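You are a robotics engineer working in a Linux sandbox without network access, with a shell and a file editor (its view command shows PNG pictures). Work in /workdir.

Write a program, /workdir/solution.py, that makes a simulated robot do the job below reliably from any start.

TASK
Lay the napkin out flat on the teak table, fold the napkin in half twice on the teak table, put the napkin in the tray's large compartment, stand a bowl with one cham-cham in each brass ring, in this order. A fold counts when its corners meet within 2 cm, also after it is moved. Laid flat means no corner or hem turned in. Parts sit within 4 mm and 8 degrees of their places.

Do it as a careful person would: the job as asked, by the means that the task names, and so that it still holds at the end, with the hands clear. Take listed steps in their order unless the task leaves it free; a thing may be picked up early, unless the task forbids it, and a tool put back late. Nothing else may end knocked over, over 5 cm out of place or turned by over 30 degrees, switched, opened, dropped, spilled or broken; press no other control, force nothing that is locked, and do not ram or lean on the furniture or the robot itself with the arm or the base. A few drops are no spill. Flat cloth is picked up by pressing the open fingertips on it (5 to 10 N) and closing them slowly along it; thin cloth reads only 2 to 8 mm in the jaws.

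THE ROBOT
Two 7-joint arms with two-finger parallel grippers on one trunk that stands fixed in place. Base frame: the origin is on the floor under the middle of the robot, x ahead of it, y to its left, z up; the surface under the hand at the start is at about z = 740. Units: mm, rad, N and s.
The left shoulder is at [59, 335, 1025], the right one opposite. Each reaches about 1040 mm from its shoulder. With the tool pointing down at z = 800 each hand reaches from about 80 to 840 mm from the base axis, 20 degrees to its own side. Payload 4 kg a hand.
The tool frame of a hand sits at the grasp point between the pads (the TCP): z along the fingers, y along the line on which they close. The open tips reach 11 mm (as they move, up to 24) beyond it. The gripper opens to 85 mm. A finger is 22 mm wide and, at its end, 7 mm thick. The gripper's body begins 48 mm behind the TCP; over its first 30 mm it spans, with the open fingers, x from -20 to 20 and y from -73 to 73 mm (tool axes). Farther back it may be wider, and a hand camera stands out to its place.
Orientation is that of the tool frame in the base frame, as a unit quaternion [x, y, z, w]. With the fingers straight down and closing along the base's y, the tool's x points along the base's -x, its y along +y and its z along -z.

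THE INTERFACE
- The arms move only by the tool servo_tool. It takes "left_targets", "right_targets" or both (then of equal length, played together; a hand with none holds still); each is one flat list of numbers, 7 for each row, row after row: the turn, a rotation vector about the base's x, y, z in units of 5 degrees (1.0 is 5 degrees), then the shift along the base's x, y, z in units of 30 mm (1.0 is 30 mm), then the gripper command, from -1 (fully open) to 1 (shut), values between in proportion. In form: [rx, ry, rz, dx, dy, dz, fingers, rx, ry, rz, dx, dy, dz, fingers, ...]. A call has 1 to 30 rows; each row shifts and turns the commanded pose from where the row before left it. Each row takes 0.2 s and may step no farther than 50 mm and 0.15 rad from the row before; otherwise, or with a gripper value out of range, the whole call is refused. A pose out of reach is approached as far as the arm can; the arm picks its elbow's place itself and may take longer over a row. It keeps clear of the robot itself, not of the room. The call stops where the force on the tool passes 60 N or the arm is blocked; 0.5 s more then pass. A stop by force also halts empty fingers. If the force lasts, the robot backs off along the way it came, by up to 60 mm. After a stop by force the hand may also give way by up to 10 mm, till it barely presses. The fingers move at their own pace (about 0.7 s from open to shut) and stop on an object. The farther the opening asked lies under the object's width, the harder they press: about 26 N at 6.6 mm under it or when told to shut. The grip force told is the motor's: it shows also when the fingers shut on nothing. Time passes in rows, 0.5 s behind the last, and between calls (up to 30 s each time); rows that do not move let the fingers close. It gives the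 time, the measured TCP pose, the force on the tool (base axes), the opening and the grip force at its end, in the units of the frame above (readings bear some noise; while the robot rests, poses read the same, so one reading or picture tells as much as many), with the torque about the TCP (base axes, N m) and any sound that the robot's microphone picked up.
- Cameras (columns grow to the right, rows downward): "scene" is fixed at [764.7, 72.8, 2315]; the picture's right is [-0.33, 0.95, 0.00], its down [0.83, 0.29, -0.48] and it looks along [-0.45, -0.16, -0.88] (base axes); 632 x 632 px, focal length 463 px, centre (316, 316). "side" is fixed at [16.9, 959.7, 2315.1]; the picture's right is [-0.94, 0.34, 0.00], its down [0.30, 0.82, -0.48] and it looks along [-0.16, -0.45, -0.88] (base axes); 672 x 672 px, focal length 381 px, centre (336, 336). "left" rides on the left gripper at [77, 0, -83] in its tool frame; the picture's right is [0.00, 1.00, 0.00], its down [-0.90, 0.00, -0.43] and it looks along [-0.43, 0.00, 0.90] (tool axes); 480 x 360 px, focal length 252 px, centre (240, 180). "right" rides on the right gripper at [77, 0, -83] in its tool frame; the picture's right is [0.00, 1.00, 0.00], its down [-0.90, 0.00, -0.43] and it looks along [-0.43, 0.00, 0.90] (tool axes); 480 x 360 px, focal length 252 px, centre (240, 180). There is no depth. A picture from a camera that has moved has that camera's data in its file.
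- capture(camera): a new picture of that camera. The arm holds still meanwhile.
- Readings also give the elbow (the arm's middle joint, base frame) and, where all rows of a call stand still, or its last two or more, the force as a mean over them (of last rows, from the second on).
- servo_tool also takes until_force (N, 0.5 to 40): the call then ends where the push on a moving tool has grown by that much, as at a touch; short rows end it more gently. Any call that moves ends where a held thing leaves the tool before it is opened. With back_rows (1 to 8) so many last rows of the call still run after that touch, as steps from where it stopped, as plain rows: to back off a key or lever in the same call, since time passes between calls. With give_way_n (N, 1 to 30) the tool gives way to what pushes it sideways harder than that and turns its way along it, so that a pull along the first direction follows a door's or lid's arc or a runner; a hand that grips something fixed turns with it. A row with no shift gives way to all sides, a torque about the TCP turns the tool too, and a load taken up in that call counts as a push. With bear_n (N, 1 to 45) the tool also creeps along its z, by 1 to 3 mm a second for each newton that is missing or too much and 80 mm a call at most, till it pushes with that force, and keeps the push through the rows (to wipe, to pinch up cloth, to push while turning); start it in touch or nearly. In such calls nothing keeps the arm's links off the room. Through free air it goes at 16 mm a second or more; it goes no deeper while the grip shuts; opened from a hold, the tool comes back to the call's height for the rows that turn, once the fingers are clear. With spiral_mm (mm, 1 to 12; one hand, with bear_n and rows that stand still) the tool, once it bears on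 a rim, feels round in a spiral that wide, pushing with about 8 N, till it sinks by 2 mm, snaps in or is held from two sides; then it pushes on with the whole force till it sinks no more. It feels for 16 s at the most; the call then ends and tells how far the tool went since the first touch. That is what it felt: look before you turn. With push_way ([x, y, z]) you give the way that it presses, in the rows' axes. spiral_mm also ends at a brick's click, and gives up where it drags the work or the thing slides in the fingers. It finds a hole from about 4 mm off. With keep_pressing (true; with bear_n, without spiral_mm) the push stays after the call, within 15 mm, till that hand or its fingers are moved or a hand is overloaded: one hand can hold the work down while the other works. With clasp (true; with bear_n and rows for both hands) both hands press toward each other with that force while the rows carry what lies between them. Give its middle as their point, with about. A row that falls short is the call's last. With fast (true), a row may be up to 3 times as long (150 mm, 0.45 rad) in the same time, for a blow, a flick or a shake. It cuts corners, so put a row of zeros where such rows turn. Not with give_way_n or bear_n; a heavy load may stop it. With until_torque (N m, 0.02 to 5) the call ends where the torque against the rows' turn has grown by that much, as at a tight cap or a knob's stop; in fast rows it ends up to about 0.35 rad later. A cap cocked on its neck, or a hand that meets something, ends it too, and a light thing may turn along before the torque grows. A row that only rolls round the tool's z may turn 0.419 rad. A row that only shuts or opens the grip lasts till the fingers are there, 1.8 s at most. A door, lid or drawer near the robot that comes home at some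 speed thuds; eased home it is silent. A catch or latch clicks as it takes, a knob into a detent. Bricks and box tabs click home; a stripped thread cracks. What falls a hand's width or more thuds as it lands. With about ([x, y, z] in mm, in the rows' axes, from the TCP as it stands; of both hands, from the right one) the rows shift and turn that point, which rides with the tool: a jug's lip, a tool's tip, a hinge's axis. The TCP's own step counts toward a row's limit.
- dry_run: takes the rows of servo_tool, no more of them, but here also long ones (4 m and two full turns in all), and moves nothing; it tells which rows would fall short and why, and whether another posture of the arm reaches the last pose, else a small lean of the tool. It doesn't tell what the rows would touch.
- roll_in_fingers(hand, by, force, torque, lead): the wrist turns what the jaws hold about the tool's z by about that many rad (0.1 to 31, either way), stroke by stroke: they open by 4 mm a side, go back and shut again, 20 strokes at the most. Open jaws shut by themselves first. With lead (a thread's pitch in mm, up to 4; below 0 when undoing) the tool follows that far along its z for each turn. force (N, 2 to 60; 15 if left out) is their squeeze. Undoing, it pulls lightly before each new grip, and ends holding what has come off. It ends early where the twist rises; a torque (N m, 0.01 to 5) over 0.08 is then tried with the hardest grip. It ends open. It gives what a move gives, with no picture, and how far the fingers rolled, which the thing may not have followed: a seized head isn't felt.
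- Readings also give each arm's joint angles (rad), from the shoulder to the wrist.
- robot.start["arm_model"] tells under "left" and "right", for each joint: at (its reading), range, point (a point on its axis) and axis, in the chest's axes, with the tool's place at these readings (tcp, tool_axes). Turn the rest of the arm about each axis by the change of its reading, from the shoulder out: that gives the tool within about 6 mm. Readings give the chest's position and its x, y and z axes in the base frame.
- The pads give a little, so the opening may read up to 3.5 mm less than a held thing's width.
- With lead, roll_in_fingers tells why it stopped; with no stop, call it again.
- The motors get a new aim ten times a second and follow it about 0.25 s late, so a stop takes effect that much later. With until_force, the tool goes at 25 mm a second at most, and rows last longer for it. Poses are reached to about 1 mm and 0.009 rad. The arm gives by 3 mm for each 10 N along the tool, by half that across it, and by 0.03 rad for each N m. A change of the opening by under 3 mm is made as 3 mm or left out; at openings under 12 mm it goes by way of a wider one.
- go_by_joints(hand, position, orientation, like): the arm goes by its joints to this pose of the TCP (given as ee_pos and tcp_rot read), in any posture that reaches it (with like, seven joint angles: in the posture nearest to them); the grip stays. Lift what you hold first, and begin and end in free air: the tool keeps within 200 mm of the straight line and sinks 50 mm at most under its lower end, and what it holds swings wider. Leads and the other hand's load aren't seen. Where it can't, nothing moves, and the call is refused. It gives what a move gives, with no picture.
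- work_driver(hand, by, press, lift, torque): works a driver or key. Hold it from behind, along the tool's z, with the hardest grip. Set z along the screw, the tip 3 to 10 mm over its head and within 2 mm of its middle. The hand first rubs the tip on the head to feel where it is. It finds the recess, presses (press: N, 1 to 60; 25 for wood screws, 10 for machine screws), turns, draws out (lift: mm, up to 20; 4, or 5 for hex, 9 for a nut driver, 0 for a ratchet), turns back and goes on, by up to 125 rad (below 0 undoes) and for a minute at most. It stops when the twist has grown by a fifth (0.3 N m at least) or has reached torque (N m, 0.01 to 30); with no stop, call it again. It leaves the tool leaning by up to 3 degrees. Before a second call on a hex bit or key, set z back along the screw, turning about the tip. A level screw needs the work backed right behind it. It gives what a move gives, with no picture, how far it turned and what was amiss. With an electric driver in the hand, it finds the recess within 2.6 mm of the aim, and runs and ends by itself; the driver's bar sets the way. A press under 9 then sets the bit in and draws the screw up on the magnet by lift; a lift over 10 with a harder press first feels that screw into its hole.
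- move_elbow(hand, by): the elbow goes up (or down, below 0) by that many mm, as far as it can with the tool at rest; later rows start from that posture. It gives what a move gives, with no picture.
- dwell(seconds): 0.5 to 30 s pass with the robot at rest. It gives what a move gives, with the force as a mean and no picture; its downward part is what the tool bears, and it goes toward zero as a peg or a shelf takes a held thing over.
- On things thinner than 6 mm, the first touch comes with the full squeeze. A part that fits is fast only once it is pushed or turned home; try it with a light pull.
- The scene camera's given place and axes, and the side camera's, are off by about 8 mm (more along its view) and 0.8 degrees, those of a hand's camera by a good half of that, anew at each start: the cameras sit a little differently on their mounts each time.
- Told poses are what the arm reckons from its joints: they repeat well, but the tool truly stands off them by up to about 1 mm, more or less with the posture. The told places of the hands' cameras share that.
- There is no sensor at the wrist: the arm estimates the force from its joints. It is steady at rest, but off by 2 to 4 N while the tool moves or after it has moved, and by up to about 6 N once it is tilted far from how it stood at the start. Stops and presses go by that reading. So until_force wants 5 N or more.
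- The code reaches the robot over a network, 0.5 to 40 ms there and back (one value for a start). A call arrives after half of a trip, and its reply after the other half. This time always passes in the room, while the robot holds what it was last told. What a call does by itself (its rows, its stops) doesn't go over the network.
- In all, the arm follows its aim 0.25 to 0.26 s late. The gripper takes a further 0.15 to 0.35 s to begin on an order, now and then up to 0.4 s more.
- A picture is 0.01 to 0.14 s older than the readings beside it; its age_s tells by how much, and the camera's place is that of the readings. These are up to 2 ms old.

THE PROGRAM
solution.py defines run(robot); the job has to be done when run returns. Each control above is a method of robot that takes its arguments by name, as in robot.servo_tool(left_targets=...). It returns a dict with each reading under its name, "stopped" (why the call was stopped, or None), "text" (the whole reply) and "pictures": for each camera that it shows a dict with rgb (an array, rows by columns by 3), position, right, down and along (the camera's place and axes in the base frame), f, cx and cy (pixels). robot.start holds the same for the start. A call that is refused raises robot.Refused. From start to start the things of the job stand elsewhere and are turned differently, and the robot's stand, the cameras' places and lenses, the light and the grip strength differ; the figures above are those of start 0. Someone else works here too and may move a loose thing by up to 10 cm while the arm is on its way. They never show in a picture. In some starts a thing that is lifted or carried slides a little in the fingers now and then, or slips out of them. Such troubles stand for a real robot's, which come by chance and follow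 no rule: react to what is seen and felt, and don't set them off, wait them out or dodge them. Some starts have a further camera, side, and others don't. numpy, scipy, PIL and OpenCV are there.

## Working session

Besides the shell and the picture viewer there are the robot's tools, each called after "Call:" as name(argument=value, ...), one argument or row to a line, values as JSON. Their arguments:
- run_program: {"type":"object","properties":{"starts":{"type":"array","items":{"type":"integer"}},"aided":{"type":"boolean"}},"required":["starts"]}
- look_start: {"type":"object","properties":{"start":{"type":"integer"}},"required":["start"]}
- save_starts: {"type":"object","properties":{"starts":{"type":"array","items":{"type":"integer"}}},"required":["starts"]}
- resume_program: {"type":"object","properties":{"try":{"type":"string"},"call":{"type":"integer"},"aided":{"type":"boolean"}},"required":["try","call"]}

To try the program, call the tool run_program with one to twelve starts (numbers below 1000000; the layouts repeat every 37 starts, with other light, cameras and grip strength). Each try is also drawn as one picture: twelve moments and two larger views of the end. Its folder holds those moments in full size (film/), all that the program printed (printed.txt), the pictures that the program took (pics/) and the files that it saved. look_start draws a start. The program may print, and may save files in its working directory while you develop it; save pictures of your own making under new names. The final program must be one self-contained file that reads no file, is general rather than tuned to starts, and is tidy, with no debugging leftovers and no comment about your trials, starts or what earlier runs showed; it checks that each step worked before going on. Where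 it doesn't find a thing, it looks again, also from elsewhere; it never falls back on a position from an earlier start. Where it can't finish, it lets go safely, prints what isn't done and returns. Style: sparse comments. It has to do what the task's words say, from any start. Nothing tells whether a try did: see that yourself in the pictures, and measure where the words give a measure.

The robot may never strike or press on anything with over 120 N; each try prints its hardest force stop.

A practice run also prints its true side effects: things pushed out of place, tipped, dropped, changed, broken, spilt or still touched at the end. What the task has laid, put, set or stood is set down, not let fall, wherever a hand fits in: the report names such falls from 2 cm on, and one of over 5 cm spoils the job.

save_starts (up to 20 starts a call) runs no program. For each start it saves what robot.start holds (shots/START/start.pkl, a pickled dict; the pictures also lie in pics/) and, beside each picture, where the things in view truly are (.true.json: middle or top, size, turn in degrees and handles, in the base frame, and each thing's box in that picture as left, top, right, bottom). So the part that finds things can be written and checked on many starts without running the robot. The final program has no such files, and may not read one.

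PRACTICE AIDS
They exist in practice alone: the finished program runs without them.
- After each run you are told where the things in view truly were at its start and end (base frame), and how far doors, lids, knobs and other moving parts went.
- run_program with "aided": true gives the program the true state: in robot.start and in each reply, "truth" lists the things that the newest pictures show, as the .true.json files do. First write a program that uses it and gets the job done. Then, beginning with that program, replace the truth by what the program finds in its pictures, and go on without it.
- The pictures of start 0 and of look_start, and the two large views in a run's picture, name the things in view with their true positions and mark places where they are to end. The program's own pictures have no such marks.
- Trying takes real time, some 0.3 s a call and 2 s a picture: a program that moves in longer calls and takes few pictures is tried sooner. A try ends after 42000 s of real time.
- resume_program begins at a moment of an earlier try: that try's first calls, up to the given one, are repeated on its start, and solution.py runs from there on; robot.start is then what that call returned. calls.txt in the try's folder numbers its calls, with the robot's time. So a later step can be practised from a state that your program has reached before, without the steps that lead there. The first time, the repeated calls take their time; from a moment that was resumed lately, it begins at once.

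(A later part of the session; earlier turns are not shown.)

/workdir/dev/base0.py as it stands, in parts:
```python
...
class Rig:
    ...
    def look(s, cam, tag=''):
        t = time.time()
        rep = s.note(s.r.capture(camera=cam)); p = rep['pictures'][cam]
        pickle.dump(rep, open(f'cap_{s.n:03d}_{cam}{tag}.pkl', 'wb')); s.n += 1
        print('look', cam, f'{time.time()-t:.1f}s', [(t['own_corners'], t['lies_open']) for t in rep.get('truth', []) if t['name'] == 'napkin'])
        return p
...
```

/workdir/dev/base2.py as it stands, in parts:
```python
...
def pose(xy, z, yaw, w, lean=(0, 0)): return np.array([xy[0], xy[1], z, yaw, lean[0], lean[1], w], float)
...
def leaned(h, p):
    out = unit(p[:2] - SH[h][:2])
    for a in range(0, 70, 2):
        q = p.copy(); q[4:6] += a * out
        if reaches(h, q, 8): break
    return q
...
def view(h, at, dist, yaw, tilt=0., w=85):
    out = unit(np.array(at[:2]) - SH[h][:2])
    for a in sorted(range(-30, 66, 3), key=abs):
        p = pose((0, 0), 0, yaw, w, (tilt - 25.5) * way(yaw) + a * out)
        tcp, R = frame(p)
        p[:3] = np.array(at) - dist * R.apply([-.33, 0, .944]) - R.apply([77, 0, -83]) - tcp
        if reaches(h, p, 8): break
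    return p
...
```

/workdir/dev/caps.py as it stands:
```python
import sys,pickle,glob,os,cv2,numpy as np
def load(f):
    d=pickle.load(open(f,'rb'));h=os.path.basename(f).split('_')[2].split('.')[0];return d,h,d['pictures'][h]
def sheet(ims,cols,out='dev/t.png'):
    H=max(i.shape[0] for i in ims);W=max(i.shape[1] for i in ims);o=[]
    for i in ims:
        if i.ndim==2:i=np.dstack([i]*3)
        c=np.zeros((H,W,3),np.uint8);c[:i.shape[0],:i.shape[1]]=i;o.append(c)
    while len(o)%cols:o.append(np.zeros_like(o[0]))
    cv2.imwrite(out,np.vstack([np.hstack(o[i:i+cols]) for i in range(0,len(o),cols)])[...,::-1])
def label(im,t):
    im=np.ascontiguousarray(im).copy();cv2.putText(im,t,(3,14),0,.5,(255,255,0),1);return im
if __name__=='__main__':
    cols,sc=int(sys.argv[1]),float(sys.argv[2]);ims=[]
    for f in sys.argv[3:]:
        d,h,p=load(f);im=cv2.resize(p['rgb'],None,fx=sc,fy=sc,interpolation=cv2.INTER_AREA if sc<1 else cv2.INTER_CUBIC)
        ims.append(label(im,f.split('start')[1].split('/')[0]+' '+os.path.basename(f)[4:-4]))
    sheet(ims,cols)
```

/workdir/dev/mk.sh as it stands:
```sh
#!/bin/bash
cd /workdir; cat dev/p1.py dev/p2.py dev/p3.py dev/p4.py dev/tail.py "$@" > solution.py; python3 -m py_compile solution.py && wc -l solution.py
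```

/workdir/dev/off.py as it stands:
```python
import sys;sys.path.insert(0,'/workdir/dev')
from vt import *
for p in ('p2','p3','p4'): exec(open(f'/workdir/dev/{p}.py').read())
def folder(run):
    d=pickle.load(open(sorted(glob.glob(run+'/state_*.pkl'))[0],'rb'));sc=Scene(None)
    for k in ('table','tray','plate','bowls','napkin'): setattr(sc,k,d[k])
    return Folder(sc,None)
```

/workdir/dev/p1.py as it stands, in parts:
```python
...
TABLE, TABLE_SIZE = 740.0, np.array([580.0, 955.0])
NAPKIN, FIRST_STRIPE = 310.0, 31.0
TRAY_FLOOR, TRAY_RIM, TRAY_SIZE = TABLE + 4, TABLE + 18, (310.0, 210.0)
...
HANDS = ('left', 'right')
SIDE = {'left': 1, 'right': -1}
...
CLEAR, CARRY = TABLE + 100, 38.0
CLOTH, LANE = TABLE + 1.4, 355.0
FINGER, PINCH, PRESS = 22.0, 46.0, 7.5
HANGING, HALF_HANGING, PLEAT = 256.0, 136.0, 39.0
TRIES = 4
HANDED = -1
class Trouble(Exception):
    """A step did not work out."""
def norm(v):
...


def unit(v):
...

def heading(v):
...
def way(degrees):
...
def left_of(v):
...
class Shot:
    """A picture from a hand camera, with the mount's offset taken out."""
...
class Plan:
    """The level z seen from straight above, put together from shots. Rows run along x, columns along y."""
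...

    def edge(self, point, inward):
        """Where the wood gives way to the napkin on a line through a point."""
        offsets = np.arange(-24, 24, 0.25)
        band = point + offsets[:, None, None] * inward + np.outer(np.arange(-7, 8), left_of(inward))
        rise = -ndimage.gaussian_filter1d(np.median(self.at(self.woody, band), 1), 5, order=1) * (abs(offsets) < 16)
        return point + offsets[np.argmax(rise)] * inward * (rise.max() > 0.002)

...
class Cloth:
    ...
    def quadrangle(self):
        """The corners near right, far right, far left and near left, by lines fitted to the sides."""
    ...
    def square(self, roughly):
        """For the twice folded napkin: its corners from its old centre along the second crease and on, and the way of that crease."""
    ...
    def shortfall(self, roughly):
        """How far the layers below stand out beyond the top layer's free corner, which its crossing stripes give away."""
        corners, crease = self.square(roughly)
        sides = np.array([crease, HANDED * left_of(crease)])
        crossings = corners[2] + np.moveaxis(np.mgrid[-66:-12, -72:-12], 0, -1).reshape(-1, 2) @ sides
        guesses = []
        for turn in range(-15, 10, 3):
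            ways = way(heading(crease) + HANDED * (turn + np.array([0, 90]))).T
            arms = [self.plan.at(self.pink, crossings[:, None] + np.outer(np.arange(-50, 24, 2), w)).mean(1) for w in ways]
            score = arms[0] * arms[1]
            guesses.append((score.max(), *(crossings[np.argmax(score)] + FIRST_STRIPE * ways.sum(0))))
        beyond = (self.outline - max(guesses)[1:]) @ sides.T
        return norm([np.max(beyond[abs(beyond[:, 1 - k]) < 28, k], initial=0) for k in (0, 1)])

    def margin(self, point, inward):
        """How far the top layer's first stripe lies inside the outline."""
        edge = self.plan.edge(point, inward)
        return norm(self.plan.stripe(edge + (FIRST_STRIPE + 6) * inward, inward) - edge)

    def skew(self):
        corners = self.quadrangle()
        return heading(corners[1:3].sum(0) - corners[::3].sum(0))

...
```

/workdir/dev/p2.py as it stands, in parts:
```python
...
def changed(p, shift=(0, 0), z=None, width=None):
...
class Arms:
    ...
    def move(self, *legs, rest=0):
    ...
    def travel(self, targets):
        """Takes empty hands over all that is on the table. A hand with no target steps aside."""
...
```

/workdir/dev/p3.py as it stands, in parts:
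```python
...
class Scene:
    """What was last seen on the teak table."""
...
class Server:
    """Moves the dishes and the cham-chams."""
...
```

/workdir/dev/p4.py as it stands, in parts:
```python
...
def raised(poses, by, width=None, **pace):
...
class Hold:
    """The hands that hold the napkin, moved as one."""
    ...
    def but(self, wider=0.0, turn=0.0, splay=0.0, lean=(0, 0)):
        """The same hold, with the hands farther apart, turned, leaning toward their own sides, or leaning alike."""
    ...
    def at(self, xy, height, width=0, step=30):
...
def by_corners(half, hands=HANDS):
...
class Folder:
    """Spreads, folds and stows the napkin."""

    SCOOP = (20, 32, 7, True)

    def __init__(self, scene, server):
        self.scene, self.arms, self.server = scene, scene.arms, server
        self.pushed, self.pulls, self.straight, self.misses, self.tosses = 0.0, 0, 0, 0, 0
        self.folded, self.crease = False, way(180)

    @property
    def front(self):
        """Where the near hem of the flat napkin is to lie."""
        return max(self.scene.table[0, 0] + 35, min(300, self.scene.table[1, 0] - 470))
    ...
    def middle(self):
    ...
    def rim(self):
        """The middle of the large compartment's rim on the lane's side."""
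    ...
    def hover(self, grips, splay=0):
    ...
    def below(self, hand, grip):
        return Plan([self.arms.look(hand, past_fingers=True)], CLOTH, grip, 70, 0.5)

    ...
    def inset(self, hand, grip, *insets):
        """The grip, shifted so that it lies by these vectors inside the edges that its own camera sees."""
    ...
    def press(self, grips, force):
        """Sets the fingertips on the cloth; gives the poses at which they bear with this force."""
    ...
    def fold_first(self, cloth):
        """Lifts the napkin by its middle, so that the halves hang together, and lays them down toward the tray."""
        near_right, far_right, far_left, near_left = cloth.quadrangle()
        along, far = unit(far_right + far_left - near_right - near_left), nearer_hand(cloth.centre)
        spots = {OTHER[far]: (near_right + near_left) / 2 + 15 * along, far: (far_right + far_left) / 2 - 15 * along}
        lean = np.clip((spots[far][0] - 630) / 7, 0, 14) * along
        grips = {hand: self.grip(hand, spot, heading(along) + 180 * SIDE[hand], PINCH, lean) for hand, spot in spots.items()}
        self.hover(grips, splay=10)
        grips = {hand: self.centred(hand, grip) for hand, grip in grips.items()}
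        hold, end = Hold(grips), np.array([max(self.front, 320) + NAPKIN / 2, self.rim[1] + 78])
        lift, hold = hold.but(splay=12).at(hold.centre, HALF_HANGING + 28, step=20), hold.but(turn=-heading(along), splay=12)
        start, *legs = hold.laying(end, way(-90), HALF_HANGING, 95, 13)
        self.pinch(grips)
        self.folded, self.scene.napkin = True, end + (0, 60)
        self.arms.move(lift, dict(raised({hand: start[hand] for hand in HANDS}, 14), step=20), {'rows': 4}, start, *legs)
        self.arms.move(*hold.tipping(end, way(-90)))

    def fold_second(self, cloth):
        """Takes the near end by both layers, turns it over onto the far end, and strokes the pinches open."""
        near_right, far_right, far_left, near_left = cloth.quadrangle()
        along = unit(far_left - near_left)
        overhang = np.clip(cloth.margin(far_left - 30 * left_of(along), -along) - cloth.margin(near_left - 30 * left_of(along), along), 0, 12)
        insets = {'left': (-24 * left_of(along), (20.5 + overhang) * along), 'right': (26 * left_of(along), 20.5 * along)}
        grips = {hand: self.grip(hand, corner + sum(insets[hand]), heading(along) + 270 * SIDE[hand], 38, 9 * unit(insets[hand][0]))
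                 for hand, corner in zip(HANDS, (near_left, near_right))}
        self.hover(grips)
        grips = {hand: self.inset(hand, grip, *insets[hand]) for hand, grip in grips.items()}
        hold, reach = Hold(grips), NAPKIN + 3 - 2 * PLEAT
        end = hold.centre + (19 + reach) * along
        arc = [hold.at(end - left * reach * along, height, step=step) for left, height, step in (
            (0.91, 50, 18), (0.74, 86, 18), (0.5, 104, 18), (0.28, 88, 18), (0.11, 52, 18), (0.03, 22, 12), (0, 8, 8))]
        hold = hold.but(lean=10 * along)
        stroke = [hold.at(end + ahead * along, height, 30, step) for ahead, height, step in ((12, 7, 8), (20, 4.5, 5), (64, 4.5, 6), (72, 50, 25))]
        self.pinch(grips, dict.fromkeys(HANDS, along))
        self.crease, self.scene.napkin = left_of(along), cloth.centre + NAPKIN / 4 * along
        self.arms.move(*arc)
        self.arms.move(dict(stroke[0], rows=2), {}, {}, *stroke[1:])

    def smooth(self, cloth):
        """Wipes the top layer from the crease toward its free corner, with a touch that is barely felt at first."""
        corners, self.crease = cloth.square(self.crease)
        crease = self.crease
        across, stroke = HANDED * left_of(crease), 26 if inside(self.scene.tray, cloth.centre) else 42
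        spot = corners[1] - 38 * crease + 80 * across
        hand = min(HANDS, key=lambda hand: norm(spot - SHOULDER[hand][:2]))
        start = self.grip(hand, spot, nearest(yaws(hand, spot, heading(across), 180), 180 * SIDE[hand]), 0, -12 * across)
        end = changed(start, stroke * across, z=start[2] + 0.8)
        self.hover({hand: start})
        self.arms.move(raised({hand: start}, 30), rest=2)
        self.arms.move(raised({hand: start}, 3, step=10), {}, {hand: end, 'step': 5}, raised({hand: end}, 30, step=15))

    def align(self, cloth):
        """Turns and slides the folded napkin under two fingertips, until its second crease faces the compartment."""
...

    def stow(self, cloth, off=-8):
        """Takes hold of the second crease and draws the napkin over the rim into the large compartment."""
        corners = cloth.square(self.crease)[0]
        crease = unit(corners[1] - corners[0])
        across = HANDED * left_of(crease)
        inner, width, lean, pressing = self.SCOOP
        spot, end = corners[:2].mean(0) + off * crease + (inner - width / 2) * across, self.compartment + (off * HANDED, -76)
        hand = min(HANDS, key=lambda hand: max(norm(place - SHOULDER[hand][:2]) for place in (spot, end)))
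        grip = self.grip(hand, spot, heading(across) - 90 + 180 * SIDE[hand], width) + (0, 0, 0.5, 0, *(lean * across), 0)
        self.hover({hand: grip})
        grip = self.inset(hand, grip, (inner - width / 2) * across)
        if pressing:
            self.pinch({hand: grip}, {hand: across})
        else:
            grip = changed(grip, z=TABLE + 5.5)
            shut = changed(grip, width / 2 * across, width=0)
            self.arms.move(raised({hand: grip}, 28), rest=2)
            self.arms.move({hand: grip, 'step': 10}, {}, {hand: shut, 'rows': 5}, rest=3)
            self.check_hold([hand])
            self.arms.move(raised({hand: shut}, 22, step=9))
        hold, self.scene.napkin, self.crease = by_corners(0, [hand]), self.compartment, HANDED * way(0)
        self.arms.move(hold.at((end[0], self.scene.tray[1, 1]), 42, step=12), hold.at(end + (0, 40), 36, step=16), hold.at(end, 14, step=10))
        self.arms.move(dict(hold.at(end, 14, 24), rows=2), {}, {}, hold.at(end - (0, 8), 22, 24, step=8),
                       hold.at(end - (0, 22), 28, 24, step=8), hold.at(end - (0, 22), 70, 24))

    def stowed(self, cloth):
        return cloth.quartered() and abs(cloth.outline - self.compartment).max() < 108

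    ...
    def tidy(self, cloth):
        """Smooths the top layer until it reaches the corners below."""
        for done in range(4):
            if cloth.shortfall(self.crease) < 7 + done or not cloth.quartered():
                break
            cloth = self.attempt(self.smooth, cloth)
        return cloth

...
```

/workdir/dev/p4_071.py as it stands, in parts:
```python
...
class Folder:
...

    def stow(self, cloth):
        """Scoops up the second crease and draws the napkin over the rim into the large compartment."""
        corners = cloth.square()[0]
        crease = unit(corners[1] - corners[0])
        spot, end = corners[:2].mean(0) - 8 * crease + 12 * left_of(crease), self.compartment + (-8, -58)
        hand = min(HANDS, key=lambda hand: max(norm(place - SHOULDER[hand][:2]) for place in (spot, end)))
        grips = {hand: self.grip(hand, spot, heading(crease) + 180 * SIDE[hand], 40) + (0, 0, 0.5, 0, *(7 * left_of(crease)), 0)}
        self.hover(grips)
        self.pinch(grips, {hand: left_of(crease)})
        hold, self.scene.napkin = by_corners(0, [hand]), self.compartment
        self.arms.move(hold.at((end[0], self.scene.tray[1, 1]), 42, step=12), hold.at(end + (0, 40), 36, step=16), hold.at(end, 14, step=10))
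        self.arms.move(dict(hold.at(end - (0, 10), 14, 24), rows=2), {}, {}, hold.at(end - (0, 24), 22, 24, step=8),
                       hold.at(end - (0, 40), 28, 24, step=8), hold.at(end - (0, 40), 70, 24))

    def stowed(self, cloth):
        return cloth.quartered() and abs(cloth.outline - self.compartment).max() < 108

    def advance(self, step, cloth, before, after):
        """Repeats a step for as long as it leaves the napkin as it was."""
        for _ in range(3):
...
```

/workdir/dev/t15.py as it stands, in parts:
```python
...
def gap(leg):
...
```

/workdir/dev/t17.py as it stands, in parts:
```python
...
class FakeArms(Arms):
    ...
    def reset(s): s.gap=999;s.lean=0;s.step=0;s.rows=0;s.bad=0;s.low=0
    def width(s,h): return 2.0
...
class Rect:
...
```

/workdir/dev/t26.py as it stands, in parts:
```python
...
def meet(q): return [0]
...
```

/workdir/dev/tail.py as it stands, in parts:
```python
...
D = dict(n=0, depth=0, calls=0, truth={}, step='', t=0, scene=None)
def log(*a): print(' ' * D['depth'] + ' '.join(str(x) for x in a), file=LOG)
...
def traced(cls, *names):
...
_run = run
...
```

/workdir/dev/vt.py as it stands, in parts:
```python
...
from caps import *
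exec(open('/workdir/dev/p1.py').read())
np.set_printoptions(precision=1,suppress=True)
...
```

View /workdir/dev/t.png

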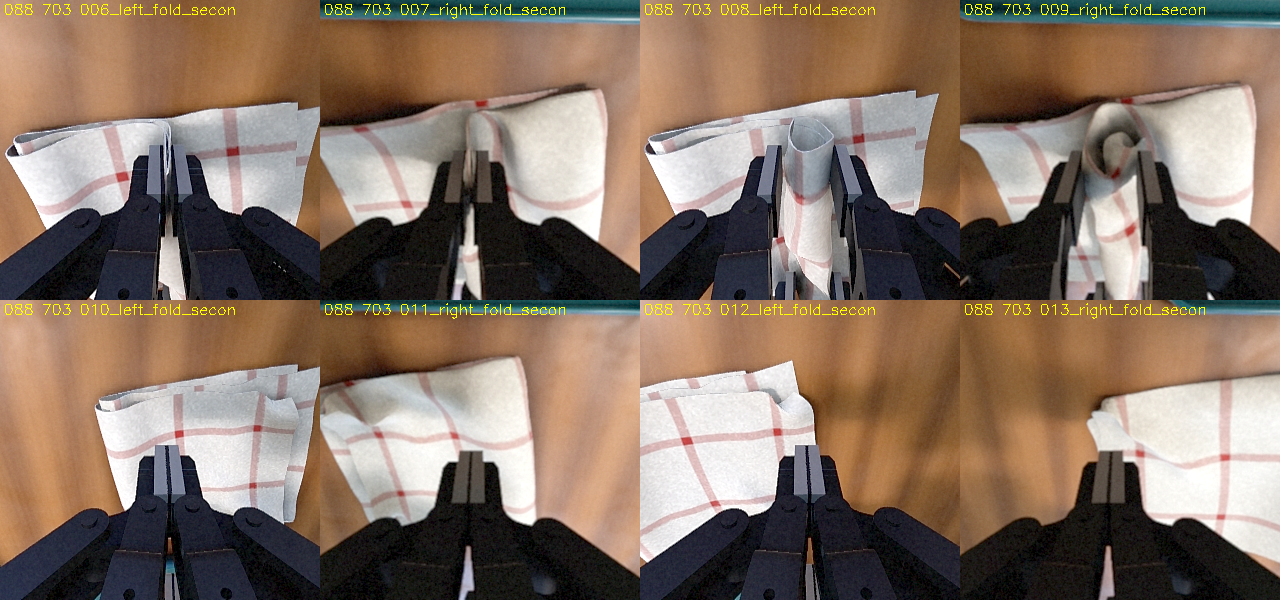

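```bash
cd /workdir; grep -n -B7 -A1 "TROUBLE" runs/085_start724/log.txt | cut -c1-330 | tail -42; grep -n -i "reach\|short" runs/085_start724/calls.txt | head
```

```text
88-  #61 servo 116.9 l [ 315.6 -257.5  762.9] F[-0.4  1.1  5.3] w46.0/0.6 r [ 603.7 -252.5  762.7] F[0.1 0.1 5.7] w46.0/0.8  
89-  #62 servo 131.4 l [ 315.7 -258.   765.4] F[0.2 2.2 4.9] w2.0/26.1 r [ 604.1 -252.5  765.3] F[-0.5 -0.5  5. ] w2.0/26.0  
90-  #63 servo 132.3 l [ 315.1 -256.7  769.7] F[-0.5  0.8  1.5] w2.0/25.3 r [ 603.3 -251.8  770.2] F[-0.3 -0.1 -0.2] w2.0/25.5  
91-  #64 servo 133.2 l [ 315.4 -257.2  787.4] F[0.1 1.7 1.6] w2.0/25.3 r [ 603.1 -252.   786.9] F[-1.2 -0.1  0.6] w2.0/25.9  
92- #65 servo 139.7 l [ 331.7 -313.6  810.6] F[-0.8  1.9  1.2] w2.0/25.7 r [ 618.5 -321.   811. ] F[0.1 0.9 1.2] w2.0/25.9  
93- #66 servo 141.4 l [ 331.  -363.4  779.3] F[ 0.8  1.9 -0.6] w2.0/25.9 r [ 618.4 -372.   779. ] F[-0.7  1.7  0.3] w2.0/25.8  
94- #67 servo 143.7 l [ 330.4 -405.1  799.4] F[-1.7  1.4  1.8] w24.0/0.0 r [ 619.2 -414.7  806.8] F[-1.3  1.7  1.2] w24.0/0.0  ['left hand out of reach, approached as far as the arm can: row 8 (row 8: the arm would meet the other arm; short by 7.0 mm and 0.0 rad)']
95: TROUBLE a hand fell short
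96-> put_back
97-> let_go
98-#68 servo 146.0 l [ 330.5 -405.   802.4] F[-2.   1.9  0.8] w36.0/0.0  
99-#69 servo 147.3 r [ 619.  -414.8  808.7] F[-0.6  1.3  0. ] w36.0/0.0  
100-> look_at_napkin
101- #70 servo 148.0 l [ 330.5 -404.7  807.3] F[-1.3  2.2  0.7] w36.0/0.0 r [ 619.  -414.4  835.4] F[ 0.  -1.2 -0.8] w36.0/0.1  ['left hand out of reach, approached as far as the arm can: row 1 (row 1: the arm would meet the other arm; short by 25.0 mm and 0.017 rad)']
102: TROUBLE a hand fell short
103-> put_back
```

```bash
cd /workdir; cat dev/t27.py | head -60; python3 dev/f3.py 4 300 '' 'runs/088_*'
```

```text
exec(open('/workdir/dev/t17.py').read().split('_fold=Folder.fold')[0])
np.set_printoptions(precision=0,suppress=True)
tables=set()
for k in range(37):
    d=json.load(open(glob.glob(f'/workdir/shots/{k}/pics/*scene*.true.json')[0]));d=d if isinstance(d,list) else d['things']
    tables|={tuple((t.get('centre') or t.get('top'))[:2]) for t in d if t['name']=='teak table'}
for c in sorted(tables):
    c=np.array(c);arms=FakeArms();sc=Scene(arms);sc.table=c+np.outer((-.5,.5),TABLE_SIZE);sc.tray=c+(-100,-308)+np.outer((-.5,.5),TRAY_SIZE);sc.plate=c+(60,-203+343+70);sc.bowls=[c+(-200,-203+370+38)]
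    arms.wall=sc.table[1,0]+5;f=Folder(sc,None);f.centred=lambda h,g:g;f.inset=lambda h,g,*a:g;o=[];flat=Rect(f.middle,155,155);f.stretch=lambda half,xy,h:by_corners(114)
    for name,job in dict(f1=lambda:f.fold_first(flat),f2=lambda:f.fold_second(Rect(sc.napkin,158,80)),sm0=lambda:f.smooth(Rect(sc.napkin,80,80)),al=lambda:f.align(Rect(sc.napkin,80,80)),sm=lambda:f.smooth(Rect(sc.napkin,80,80)),st=lambda:f.stow(Rect(sc.napkin,80,80)),sm2=lambda:f.smooth(Rect(sc.napkin,80,80))).items():
        arms.travel({h:view(h,np.array([f.middle[0],f.lane+95*sd,TABLE]),340,90*sd) for h,sd in SIDE.items()});arms.reset()
        try: job();o.append(f'{name} l{arms.lean:.0f}/{arms.low:.0f}'+(f' GAP{arms.gap:.0f} {arms.at["left"][:6]} {arms.at["right"][:6]}' if arms.gap<115 else '')+(f' STEP{arms.step:.0f}' if arms.step>49.5 else '')+(f' FAR{arms.bad:.0f}' if arms.bad>726 else ''))
        except Exception as t: o.append(name+' X '+str(t)[-24:])
    print(c,'|'.join(o))
```

```bash
cd /workdir; cat dev/t17.py | head -50; grep -n "elbow" runs/085_start724/calls.txt | head -3; sed -n 66,68p runs/085_start724/calls.txt | cut -c1-400; python3 - <<'E'
import pickle,glob
for f in sorted(glob.glob('runs/085_start724/cap_*'))[-4:]:
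    d=pickle.load(open(f,'rb'));print(f,[ (k,d[k]) for k in d if 'elbow' in k or 'ee_pos' in k])
E
```

```text
src=open('/workdir/dev/t15.py').read().split('for tx,ty')[0];exec(src)
import json
class FakeArms(Arms):
    def __init__(s): s.pose={h:aside(h) for h in HANDS};s.reading={h+'_joint angles':[0]*7 for h in HANDS};s.reset();s.drift={}
    def reset(s): s.gap=999;s.lean=0;s.step=0;s.rows=0;s.bad=0;s.low=0
    def width(s,h): return 2.0
    def force(s,h): return np.array([0,0,7.5*(s.pose[h][2]<746)])
    def play(s,path):
        s.rows+=len(path)+1.5
        for a,b in zip(path,path[1:]):
            s.pose.update(b);s.reading.update({h+'_ee_pos':tool_frame(p)[0] for h,p in b.items()});s.at=dict(s.pose) if gap(s.pose)<s.gap else getattr(s,'at',0);s.gap=min(s.gap,gap(s.pose))
            for h in b:
                s.step=max(s.step,norm(tool_frame(a[h])[0]-tool_frame(b[h])[0]),50/.15*(tool_frame(a[h])[1]*tool_frame(b[h])[1].inv()).magnitude())
                if b[h][6]<60: s.lean=max(s.lean,norm(b[h][4:6]));s.low=max(s.low,norm(b[h][4:6])*(b[h][2]<755))
                tcp,turn=tool_frame(b[h]);s.bad=max(s.bad,norm(tcp-WRIST*turn.apply([0,0,1])-SHOULDER[h]))
class Rect:
    def __init__(s,c,hx,hy): s.centre=np.array(c,float);s.q=s.centre+np.array([(-hx,-hy),(hx,-hy),(hx,hy),(-hx,hy)])
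    def quadrangle(s): return s.q
    square=Cloth.square
    def stripe(s,p,a): return p
    def margin(s,p,a): return 31
    def tips(s): return {'left':Corner(0,s.q[3],way(-90),way(0)),'right':Corner(1,s.q[0],way(0),way(90))}
class Diamond(Rect):
    def __init__(s,c): s.centre=np.array(c,float);s.q=s.centre+np.array([(0,-112),(112,0),(0,112),(-112,0)])
_fold=Folder.fold
def fold(s,grips,moves,c,**k):
    if len(grips)==1:
        h,=grips;print('    ',h,grips[h][4:6].round(),moves[0][3][h].round(),round(norm(moves[0][3][h][:2]-moves[0][-1][h][:2])),[l[h][4:6].round().astype(int).tolist() for l in moves[0] if h in l][::2])
    _fold(s,grips,moves,c,**k)
Folder.fold=fold
tables=set()
for k in range(37):
    d=json.load(open(glob.glob(f'/workdir/shots/{k}/pics/*scene*.true.json')[0]));d=d if isinstance(d,list) else d['things']
    tables|={tuple((t.get('centre') or t.get('top'))[:2]) for t in d if t['name']=='teak table'}
for c in sorted(tables):
    c=np.array(c);arms=FakeArms();sc=Scene(arms);sc.table=c+np.outer((-.5,.5),TABLE_SIZE);sc.tray=c+(-100,-308)+np.outer((-.5,.5),TRAY_SIZE);sc.plate=c+(60,-203+343+70);sc.bowls=[c+(-200,-203+370+38)]
    arms.wall=sc.table[1,0]+5;f=Folder(sc,None);f.centred=lambda h,g:g;out=[];flat=Rect(f.middle,155,155)
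    f.stretch=lambda half,xy,h:by_corners(114)
    def draw(h):
        f.pinch_corners({h:f.corner_grips(flat.tips())[h]});f.draw_out(h)
    for name,job in dict(s0=lambda:f.spread(f.corner_grips(flat.tips()),0),sR=lambda:f.spread(f.corner_grips(flat.tips()),-90),sL=lambda:f.spread(f.corner_grips(flat.tips()),90),
        scL=lambda:arms.move(by_corners(114).at(f.middle,330)) or arms.reset() or arms.move(*f.scraping(by_corners(114),'left')),scR=lambda:arms.move(by_corners(114).at(f.middle,330)) or arms.reset() or arms.move(*f.scraping(by_corners(114),'right')),dL=lambda:draw('left'),dR=lambda:draw('right'),f1=lambda:f.fold_first(flat),f2=lambda:f.fold_second(Rect(f.crease_place+(50,0),80,158)),st=lambda:f.stow(Rect((f.front+125,sc.tray[1,1]+150),80,80)),sm=lambda:f.smooth(Rect((f.front+125,sc.tray[1,1]+150),80,80)),sm2=lambda:f.smooth(Rect(f.compartment,80,80))).items():
        if len(sys.argv)>1 and name not in sys.argv: continue
        sc.look_pair=None;arms.travel({h:view(h,np.array([f.middle[0],f.lane+95*sd,TABLE]),340,90*sd) for h,sd in SIDE.items()});arms.reset()
        try: job();out.append(f'{name} g{arms.gap:.0f} l{arms.lean:.0f}/{arms.low:.0f}'+(f' STEP{arms.step:.0f}' if arms.step>49.5 else '')+(f' FAR{arms.bad:.0f}' if arms.bad>726 else ''))
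        except Exception as e: out.append(f'{name} X {str(e)[-22:]}')
    print(c.astype(int),'|'.join(out))
66 141.4 s servo_tool
67 143.7 s servo_tool
68 146.0 s servo_tool
runs/085_start724/cap_008_left_look_at_napkin.pkl [('left_ee_pos', [455.7, -99.9, 985.7]), ('left_elbow', [227.8, 154.0, 1368.1]), ('right_ee_pos', [456.2, -412.6, 984.4]), ('right_elbow', [199.0, -344.9, 1422.0])]
runs/085_start724/cap_009_right_look_at_napkin.pkl [('left_ee_pos', [455.7, -99.9, 985.7]), ('left_elbow', [227.8, 154.0, 1368.1]), ('right_ee_pos', [456.2, -412.6, 984.4]), ('right_elbow', [199.0, -344.9, 1422.0])]
runs/085_start724/cap_010_left_centred.pkl [('left_ee_pos', [315.4, -254.8, 861.5]), ('left_elbow', [131.0, 17.9, 1297.7]), ('right_ee_pos', [603.6, -257.7, 861.1]), ('right_elbow', [342.0, -231.1, 1321.1])]
runs/085_start724/cap_011_right_centred.pkl [('left_ee_pos', [315.4, -254.8, 861.5]), ('left_elbow', [131.0, 17.9, 1297.7]), ('right_ee_pos', [603.6, -257.7, 861.1]), ('right_elbow', [342.0, -231.1, 1321.1])]
```

```bash
cd /workdir; grep -n "def gap" -B8 -A10 dev/t15.py | head -40; cat > dev/t28.py <<'E'
exec(open('/workdir/dev/t17.py').read().split('_fold=Folder.fold')[0])
np.set_printoptions(precision=0,suppress=True)
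def G(l,r): return round(gap({'left':l,'right':r}))
h=Hold({'left':pose((330,0),0,180,0),'right':pose((618,0),0,-180,0)})
for splay in (12,20,28):
  for y in (-260,-310,-363,-405):
    print(splay,y,[G(*(lambda d:(d['left'],d['right']))(h.but(splay=splay).at((474,y),z,24))) for z in (14,36,60,100,170)])
E
python3 dev/t28.py; python3 dev/t27.py | cut -c1-260
```

```text
1-exec(open('/workdir/dev/off.py').read())
2-def chain(hand,p):
3-    tcp,turn=tool_frame(p);f=turn.apply([0,0,1]);w=tcp-WRIST*f;w0=w-SHOULDER[hand];sp=norm(w0);q=[0,np.arccos(w0[2]/sp)-np.arccos((UPPER_ARM**2+sp**2-FOREARM**2)/(2*UPPER_ARM*sp))]
4-    d=unit((w-SHOULDER[hand])[:2]);e=SHOULDER[hand]+UPPER_ARM*np.append(np.sin(q[1])*d,np.cos(q[1]))
5-    pts=[np.linspace(SHOULDER[hand],e,12),np.linspace(e,w,10),np.linspace(w,tcp-70*f,9),[tcp+turn.apply(CAMERA_AT)]]
6-    return np.vstack(pts)
7:def gap(leg):
8-    a,b=chain('left',leg['left']),chain('right',leg['right']);return np.linalg.norm(a[:,None]-b,axis=-1).min()
9-for tx,ty in ((633,-42),(683,8),(483,8),(483,58),(683,-92),(733,-142),(533,-242),(483,-92),(683,208),(683,308)):
10-    sc=Scene(None);c=np.array([tx,ty]);sc.table=c+np.outer((-.5,.5),TABLE_SIZE);sc.tray=c+(-100,-308)+np.outer((-.5,.5),TRAY_SIZE);sc.plate=c+(0,240);sc.bowls=[]
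11-    f=Folder(sc,None);out=[]
12-    for turn in (0,-90,90):
13-        for half in (124,135):
14-            try:
15-                h=Hold({'left':180,'right':-180},half,turn);legs=[l for l in f.spreading(h) if l]
16-                top=np.array([f.front+155,f.lane])+(100 if turn else 195)*way(turn);t=Hold(h.yaw,85,turn).at(top,330)
17-                if half==124: out.append(f"| {turn}: gap {min(map(gap,legs)):.0f} top {gap(t):.0f} lean {max(norm(l[k][4:6]) for l in legs for k in HANDS):.0f} end {legs[-2]['left'][3:6].round()} {legs[-2]['right'][3:6].round()}")
12 -260 [191, 186, 180, 173, 161]
12 -310 [167, 162, 155, 148, 134]
12 -363 [145, 139, 131, 122, 113]
12 -405 [134, 131, 123, 112, 110]
20 -260 [222, 222, 222, 222, 214]
20 -310 [212, 207, 203, 196, 185]
20 -363 [183, 178, 173, 165, 154]
20 -405 [162, 156, 151, 142, 130]
28 -260 [231, 231, 231, 231, 231]
28 -310 [231, 231, 231, 231, 218]
28 -363 [227, 221, 216, 206, 188]
28 -405 [203, 198, 192, 182, 165]
[483. -92.] f1 l12/0|f2 l13/13|sm0 l12/12|al l0/0|sm l12/12|st l8/7|sm2 l12/12
[483. -42.] f1 l12/0|f2 l13/13|sm0 l12/12|al l0/0|sm l12/12|st l8/7|sm2 l12/12
[483.   8.] f1 l12/0|f2 l13/13|sm0 l12/12|al l0/0|sm l12/12|st l8/7|sm2 l12/12
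[483.  58.] f1 l12/0|f2 l13/13|sm0 l12/12|al l0/0|sm l12/12|st l8/7|sm2 l12/12
[ 533. -242.] f1 l16/0|f2 l23/23|sm0 l12/12|al l0/0|sm l12/12|st l8/7|sm2 l12/12
[533. -42.] f1 l12/0|f2 l13/13|sm0 l12/12|al l0/0|sm l12/12|st l8/7|sm2 l12/12
[533.   8.] f1 l12/0|f2 l13/13|sm0 l12/12|al l0/0|sm l12/12|st l8/7|sm2 l12/12
[533.  58.] f1 l12/0|f2 l13/13|sm0 l12/12|al l0/0|sm l12/12|st l8/7|sm2 l12/12
[ 583. -142.] f1 l12/0|f2 l13/13|sm0 l12/12|al l0/0|sm l12/12|st l8/7|sm2 l12/12
[583. -92.] f1 l12/0|f2 l13/13|sm0 l12/12|al l0/0|sm l12/12|st l8/7|sm2 l12/12
[583. -42.] f1 l12/0|f2 l13/13|sm0 l12/12|al l0/0|sm l12/12|st l8/7|sm2 l12/12
[ 633. -142.] f1 l13/6|f2 l20/20|sm0 l12/12|al l0/0|sm l12/12|st l8/7|sm2 l12/12
[633. -92.] f1 l13/6|f2 l15/13|sm0 l12/12|al l0/0|sm l12/12|st l8/7|sm2 l12/12
[633. -42.] f1 l13/6|f2 l13/13|sm0 l12/12|al l0/0|sm l12/12|st l8/7|sm2 l12/12
[683. -92.] f1 l18/13|f2 l27/27|sm0 l12/12 FAR750|al l0/0|sm l12/12|st l8/7|sm2 l12/12
[683.   8.] f1 l20/13|f2 l15/13|sm0 l8/7 FAR751|al l0/0|sm l12/12|st l8/7|sm2 l12/12
[683. 208.] f1 l18/13|f2 l25/25|sm0 l12/12 FAR732|al l0/0|sm l12/12|st l8/7|sm2 l12/12
[683. 308.] f1 l27/13|f2 l39/29|sm0 l12/12|al l0/0|sm l12/12|st l7/7|sm2 l12/12
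[ 733. -142.] f1 l18/14|f2 l36/24|sm0 l7/6 FAR751|al l0/0|sm l12/12|st l8/7|sm2 l12/12<string>:3: RuntimeWarning: invalid value encountered in arccos
```

```bash
cd /workdir; cp dev/p4.py dev/p4_085.py; cp dev/p1.py dev/p1_085.py; python3 - <<'E'
import re
s=open('dev/p4.py').read()
a=s.index("    def fold_second(self, cloth):");b=s.index("    def smooth(self, cloth):")
s=s[:a]+'''    def landing(self, hold, end, along, sides):
        """The hold, its place and its way for laying the held end on the far end, as the hands' cameras see that now."""
        shifts = {}
        for hand, p in hold.at(end, 8).items():
            if hand in HANDS:
                plan, ahead = self.below(hand, p), p[:2] + (PLEAT + 4) * along
                beside = ahead - 24 * along - sides[hand]
                shifts[hand] = plan.edge(ahead - 8 * along, -along, 24) - ahead + plan.edge(beside, unit(sides[hand]), 24) - beside
        apart = norm(hold.grips['left'][:2] - hold.grips['right'][:2])
        turn = np.clip(np.degrees((shifts['right'] - shifts['left']) @ along / apart), -8, 8)
        return hold.but(turn=turn), end + (shifts['left'] + shifts['right']) / 2, way(heading(along) + turn)

    def fold_second(self, cloth):
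        """Takes the near end by both layers, turns it over onto the far end, and sweeps the pleats open."""
        near_right, far_right, far_left, near_left = cloth.quadrangle()
        along, half = unit(far_left - near_left), PLEAT / 2 - 1
        sides = {'left': -20 * left_of(along), 'right': 24 * left_of(along)}
        grips = {hand: self.grip(hand, corner + sides[hand] + (half + 2) * along, heading(along) + 270 * SIDE[hand], 2 * half, 4 * unit(sides[hand]))
                 for hand, corner in zip(HANDS, (near_left, near_right))}
        self.hover(grips)
        grips = {hand: self.inset(hand, grip, sides[hand], (half + 2) * along) for hand, grip in grips.items()}
        hold, reach = Hold(grips), NAPKIN - 2 * PLEAT
        end = hold.centre + (half + reach) * along
        arc = [hold.at(end - left * reach * along, height, step=14) for left, height in ((0.88, 34), (0.72, 56), (0.5, 64), (0.3, 54))]
        self.pinch(grips, dict.fromkeys(HANDS, along))
        self.crease, self.scene.napkin = left_of(along), cloth.centre + NAPKIN / 4 * along
        self.arms.move(*arc, rest=2)
        hold, end, along = self.landing(hold, end, along, sides)
        self.arms.move(hold.at(end - 17 * along, 36, step=14), hold.at(end - 5 * along, 18, step=10), hold.at(end, 8, step=8))
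        self.sweep_open(hold.but(lean=5 * along), end, along)

    def sweep_open(self, hold, end, along):
        """Lets the pleats go, tips them over, and strokes them flat from behind."""
        def at(ahead, height, width, step=8):
            return hold.at(end + ahead * along, height, width, step)

        self.arms.move(dict(at(4, 13, 24), rows=2), {}, {}, at(4, 15, 24), {}, {}, at(PLEAT + 8, 15, 24), at(PLEAT + 8, 55, 24, 20))
        self.arms.move(at(-25, 55, 0, 40), at(-25, 7.5, 0, 16), {}, at(PLEAT + 10, 7, 0, 9), at(PLEAT + 16, 50, 0, 25))

'''+s[b:]
a=s.index("    def stow(self, cloth");b=s.index("    def stowed(self, cloth):")
s=s[:a]+'''    def stow(self, cloth):
        """Takes hold of the second crease while the other hand pins the free edges, and draws the napkin over the rim."""
        corners = cloth.square(self.crease)[0]
        crease = unit(corners[1] - corners[0])
        across = HANDED * left_of(crease)
        grip = self.grip('right', corners[:2].mean(0) - 8 * crease + 4 * across, heading(across) - 270, 32) + (0, 0, 0.5, 0, 0, 0, 0)
        pin = self.grip('left', corners[2:].mean(0) + 22 * crease - 25 * across, heading(across), 70, -12 * across)
        self.hover({'right': grip, 'left': pin})
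        grip = self.inset('right', grip, 4 * across)
        pinned = self.press({'left': pin}, 8)
        self.pinch({'right': grip}, {'right': across})
        self.arms.move(raised(pinned, 60), {'left': leaned('left', changed(pin, 120 * across, CLEAR))})
        hold, end = by_corners(0, ['right']), self.compartment + (8, -76)
        self.scene.napkin, self.crease = self.compartment, HANDED * way(0)
        self.arms.move(hold.at((end[0], self.rim[1]), 42, step=12), hold.at(end + (0, 40), 36, step=16), hold.at(end, 14, step=10))
        self.arms.move(dict(hold.at(end, 14, 24), rows=2), {}, {}, hold.at(end - (0, 8), 22, 24, step=8),
                       hold.at(end - (0, 22), 28, 24, step=8), hold.at(end - (0, 22), 70, 24))

'''+s[b:]
s=s.replace("    SCOOP = (20, 32, 7, True)\n\n","")
s=s.replace("CLOTH, grip, 70, 0.5)","CLOTH, grip, 120, 0.5)")
s=s.replace("""        lift, hold = hold.but(splay=12).at(hold.centre, HALF_HANGING + 28, step=20), hold.but(turn=-heading(along), splay=12)
""","""        splay = np.clip(max(abs(end[1]), abs(hold.centre[1])) / 10 - 12, 12, 24)
        lift, hold = hold.but(splay=splay).at(hold.centre, HALF_HANGING + 28, step=20), hold.but(turn=-heading(along), splay=splay)
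""")
open('dev/p4.py','w').write(s)
s=open('dev/p1.py').read()
s=s.replace("256.0, 136.0, 39.0","256.0, 136.0, 78.0")
s=s.replace('''    def edge(self, point, inward):
        """Where the wood gives way to the napkin on a line through a point."""
        offsets = np.arange(-24, 24, 0.25)''','''    def edge(self, point, inward, within=16):
        """Where the wood gives way to the napkin on a line through a point."""
        offsets = np.arange(-within - 8, within + 8, 0.25)''')
s=s.replace("        rise = -ndimage.gaussian_filter1d(np.median(self.at(self.woody, band), 1), 5, order=1) * (abs(offsets) < 16)",
"""        rise = -ndimage.gaussian_filter1d(np.median(self.at(self.woody, band), 1), 5, order=1)
        rise *= (abs(offsets) < within) & ndimage.binary_erosion(self.at(self.seen, band).min(1) > 0.99, iterations=16)""")
s=s.replace('''        return norm([np.max(beyond[abs(beyond[:, 1 - k]) < 28, k], initial=0) for k in (0, 1)])''','''        return np.array([np.max(beyond[abs(beyond[:, 1 - k]) < 28, k], initial=0) for k in (0, 1)])''')
a=s.index("    def margin(self, point, inward):");b=s.index("    def skew(self):")
s=s[:a]+s[b:]
open('dev/p1.py','w').write(s)
s=open('dev/p4.py').read()
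s=s.replace("if cloth.shortfall(self.crease) < 7 + done","if cloth.shortfall(self.crease)[1] < 8 + done")
s=s.replace("for done in range(4):\n            if cloth.shortfall","for done in range(2):\n            if cloth.shortfall")
open('dev/p4.py','w').write(s)
E
cat > dev/x37.py <<'E'
def true_corners(robot):
    rep = robot.r.capture(camera='left'); D['calls'] += 1
    t = [t for t in rep.get('truth', []) if t['name'] == 'napkin']
    return np.array(t[0]['own_corners'], float) if t else np.full((4, 3), 0.0)
def say(what):
    K = true_corners(D['robot'])[D['order']]
    log('STAGE', what, 'x', (K[:, 0] - K[2, 0]).round(), 'y', (K[:, 1] - K[2, 1]).round(), 'z', (K[:, 2] - 740).round(), 'C', K[2].round(), 'w', [D['arms'].width(h) for h in HANDS])
def told(K, what, u):
    K = K[D['order']]; m = K[1:3, :2].mean(0)
    log('RESULT', what, 'max', max(meet(K)), 'u', ((K[:, :2] - m) @ u).round(), 'v', ((K[:, :2] - m) @ left_of(u) * HANDED).round(), 'z', (K[:, 2] - 740).round(), 'head', round(heading(u)))
traced(Folder, 'align', 'inset')
LIMIT, SERVE, ONCE = 420, False, True
def wrap(robot):
    D['robot'] = robot
    last = lambda: np.array(D['truth']['napkin'][0]['own_corners'], float)
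    _p, _l, _s = Folder.pinch, Folder.landing, Folder.sweep_open
    def pinch(s, grips, *a, **k):
        _p(s, grips, *a, **k)
        if D['step'] == 'stow': log('STAGE stow held', [s.arms.width(h) for h in grips]); s.arms.look(*grips)
    def landing(s, hold, end, along, sides):
        r = _l(s, hold, end, along, sides); say('aim %s %.1f' % (r[1] - end, heading(r[2]) - heading(along))); return r
    def sweep(s, *a): say('placed'); _s(s, *a)
    Folder.pinch, Folder.landing, Folder.sweep_open = pinch, landing, sweep
    _a = Folder.attempt
    def attempt(s, step, cloth):
        name = step.__name__
        if D['t'] > LIMIT and name == 'open_up': raise Trouble('enough')
        if name == 'fold_first': D['order'] = [int(np.argmin(np.linalg.norm(last()[:, :2] - cloth.quadrangle()[i], axis=1))) for i in (0, 3, 2, 1)]; log('ORDER', D['order'])
        cloth = _a(s, step, cloth)
        if name == 'fold_first':
            K = last()[D['order']]; log('RESULT strip near top-bottom', K[1] - K[0], 'far', K[2] - K[3], 'len', round(norm(K[1] - K[2])), round(norm(K[0] - K[3])), 'rect', np.sort(cv2.minAreaRect(cloth.outline.astype('f'))[1]).round(), 'skew', round(cloth.skew()), 'C', K[2])
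        if name in ('fold_second', 'align', 'smooth', 'stow'):
            told(last(), '%s short %s rect %s' % (name[-6:], cloth.shortfall(s.crease).round(), np.sort(cv2.minAreaRect(cloth.outline.astype('f'))[1]).round()), cloth.square(s.crease)[1])
        return cloth
    Folder.attempt = attempt
    _fs = Folder.fold_and_stow
    def fs(s):
        if D['t'] > LIMIT or D.get('once'): raise Trouble('enough')
        D['once'] = ONCE
        _fs(s)
    Folder.fold_and_stow = fs
    if not SERVE: Server.serve = lambda s: None
def trial(robot):
    wrap(robot); _run(robot)
E
cat > dev/t29.py <<'E'
exec(open('/workdir/dev/t17.py').read().split('_fold=Folder.fold')[0])
np.set_printoptions(precision=0,suppress=True)
tables=set()
for k in range(37):
    d=json.load(open(glob.glob(f'/workdir/shots/{k}/pics/*scene*.true.json')[0]));d=d if isinstance(d,list) else d['things']
    tables|={tuple((t.get('centre') or t.get('top'))[:2]) for t in d if t['name']=='teak table'}
class P:
    def edge(s,p,*a): return p
for c in sorted(tables):
    c=np.array(c);arms=FakeArms();sc=Scene(arms);sc.table=c+np.outer((-.5,.5),TABLE_SIZE);sc.tray=c+(-100,-308)+np.outer((-.5,.5),TRAY_SIZE);sc.plate=c+(60,-203+343+70);sc.bowls=[c+(-200,-203+370+38)]
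    arms.wall=sc.table[1,0]+5;f=Folder(sc,None);f.centred=lambda h,g:g;f.below=lambda *a:P();o=[];flat=Rect(f.middle,155,155);f.stretch=lambda half,xy,h:by_corners(114)
    for name,job in dict(f1=lambda:f.fold_first(flat),f2=lambda:f.fold_second(Rect(sc.napkin,158,80)),al=lambda:f.align(Rect(sc.napkin,80,80)),sm=lambda:f.smooth(Rect(sc.napkin,80,80)),st=lambda:f.stow(Rect(sc.napkin,80,80)),sm2=lambda:f.smooth(Rect(sc.napkin,80,80))).items():
        arms.travel({h:view(h,np.array([f.middle[0],f.lane+95*sd,TABLE]),340,90*sd) for h,sd in SIDE.items()});arms.reset()
        try: job();o.append(f'{name} l{arms.lean:.0f}/{arms.low:.0f} g{arms.gap:.0f}'+(f' STEP{arms.step:.0f}' if arms.step>49.5 else '')+(f' FAR{arms.bad:.0f}' if arms.bad>726 else ''))
        except Exception as t: o.append(name+' X '+str(t)[-24:])
    print(c,'|'.join(o))
E
cat dev/off.py | head; python3 dev/t29.py 2>&1 | cut -c1-220
```

```text
import sys;sys.path.insert(0,'/workdir/dev')
from vt import *
for p in ('p2','p3','p4'): exec(open(f'/workdir/dev/{p}.py').read())
def folder(run):
    d=pickle.load(open(sorted(glob.glob(run+'/state_*.pkl'))[0],'rb'));sc=Scene(None)
    for k in ('table','tray','plate','bowls','napkin'): setattr(sc,k,d[k])
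    return Folder(sc,None)
[483. -92.] f1 l12/0 g143|f2 l6/6 g128|al l0/0 g213|sm l12/12 g208|st l5/0 g68|sm2 l12/12 g217
[483. -42.] f1 l12/0 g143|f2 l6/6 g128|al l0/0 g211|sm l12/12 g206|st l5/0 g68|sm2 l12/12 g215
[483.   8.] f1 l12/0 g143|f2 l6/6 g128|al l0/0 g208|sm l12/12 g202|st l5/0 g68|sm2 l12/12 g211
[483.  58.] f1 l12/0 g143|f2 l6/6 g128|al l0/0 g206|sm l12/12 g201|st l5/0 g68|sm2 l12/12 g209
[ 533. -242.] f1 l24/0 g126|f2 l23/23 g128|al l0/0 g224|sm l12/12 g210|st l5/0 g68|sm2 l12/12 g218
[533. -42.] f1 l12/0 g143|f2 l6/6 g128|al l0/0 g211|sm l12/12 g206|st l5/0 g68|sm2 l12/12 g215
[533.   8.] f1 l12/0 g143|f2 l6/6 g128|al l0/0 g208|sm l12/12 g202|st l5/0 g68|sm2 l12/12 g211
[533.  58.] f1 l12/0 g143|f2 l6/6 g128|al l0/0 g206|sm l12/12 g201|st l5/0 g68|sm2 l12/12 g209
[ 583. -142.] f1 l15/0 g143|f2 l8/8 g128|al l0/0 g219|sm l12/12 g207|st l5/0 g68|sm2 l12/12 g214
[583. -92.] f1 l12/0 g143|f2 l6/6 g128|al l0/0 g213|sm l12/12 g208|st l5/0 g68|sm2 l12/12 g217
[583. -42.] f1 l12/0 g143|f2 l6/6 g128|al l0/0 g211|sm l12/12 g206|st l5/0 g68|sm2 l12/12 g215
[ 633. -142.] f1 l16/6 g144|f2 l19/19 g128|al l0/0 g219|sm l12/12 g207|st l5/0 g68|sm2 l12/12 g214
[633. -92.] f1 l13/6 g144|f2 l10/9 g128|al l0/0 g213|sm l12/12 g208|st l5/0 g68|sm2 l12/12 g218
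[633. -42.] f1 l13/6 g144|f2 l6/6 g128|al l0/0 g211|sm l12/12 g206|st l5/0 g68|sm2 l12/12 g216
[683. -92.] f1 l18/13 g143|f2 l25/25 g128|al l0/0 g217|sm l12/12 g205|st l5/0 g68|sm2 l12/12 g213
[683.   8.] f1 l20/13 g143|f2 l10/8 g128|al l0/0 g209|sm l12/12 g205|st l5/0 g68|sm2 l12/12 g214
[683. 208.] f1 l18/13 g140|f2 l23/23 g128|al l0/0 g215|sm l12/12 g215|st l5/0 g68|sm2 l12/12 g204
[683. 308.] f1 l26/13 g132|f2 l26/26 g128|al l0/0 g216|sm l12/12 g216|st l14/12 g60|sm2 l12/12 g201
[ 733. -142.] f1 l20/14 g135|f2 l30/30 g128|al l0/0 g220|sm l12/12 g207|st l5/0 g86|sm2 l12/12 g215
```

```bash
cd /workdir; sed -i 's/- 25 \* across, heading(across), 70, -12 \* across)/- 25 * across, heading(across) + 180, 70, -12 * across)/' dev/p4.py; python3 dev/t29.py 2>&1 | cut -c1-220 | sed -n '1p;5p;18,19p'; dev/mk.sh dev/x37.py
```

```text
[483. -92.] f1 l12/0 g143|f2 l6/6 g128|al l0/0 g213|sm l12/12 g208|st l5/0 g136|sm2 l12/12 g217
[ 533. -242.] f1 l24/0 g126|f2 l23/23 g128|al l0/0 g224|sm l12/12 g210|st l5/0 g136|sm2 l12/12 g218
[683. 308.] f1 l26/13 g132|f2 l26/26 g128|al l0/0 g216|sm l12/12 g216|st l14/12 g133|sm2 l12/12 g201
[ 733. -142.] f1 l20/14 g135|f2 l30/30 g128|al l0/0 g220|sm l12/12 g207|st l5/0 g151|sm2 l12/12 g215
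1615 solution.py
```

```bash
cd /workdir; cat > dev/t30.py <<'E'
exec(open('/workdir/dev/off.py').read())
import glob
from caps import sheet
ims=[]
for f in sorted(glob.glob('runs/088_*/cap_00[67]*')):
    d=pickle.load(open(f,'rb'));h=f.split('_')[3];p=np.array(d[h+'_ee_pos'])
    plan=Plan([Shot(d['pictures'][h],d['offsets'][h],True)],CLOTH,p,120,.5);along=way(2)
    side=-20*left_of(along) if h=='left' else 24*left_of(along)
    ahead=p[:2]+82*along;beside=ahead-24*along-side
    e1,e2=plan.edge(ahead-8*along,-along,24),plan.edge(beside,unit(side),24);print(h,p,e1,e2,e1-ahead,e2-beside)
    im=np.ascontiguousarray(plan.rgb.clip(0,255).astype('u1'))
    for e in (e1,e2): cv2.circle(im,tuple(int(v) for v in ((e-plan.origin)/.5)[::-1]),4,(0,255,0),1)
    ims.append(im)
sheet(ims,2)
E
python3 dev/t30.py
```

```text
left [604.6 -70.  773.6] [682.1 -67.3] [661.7 -42.2] [-4.5 -0.2] [-0.2  5.7]
right [ 612.9 -178.4  779.3] [ 703.6 -175.2] [ 671.6 -196.9] [8.7 0.3] [-0.1  3.5]
```

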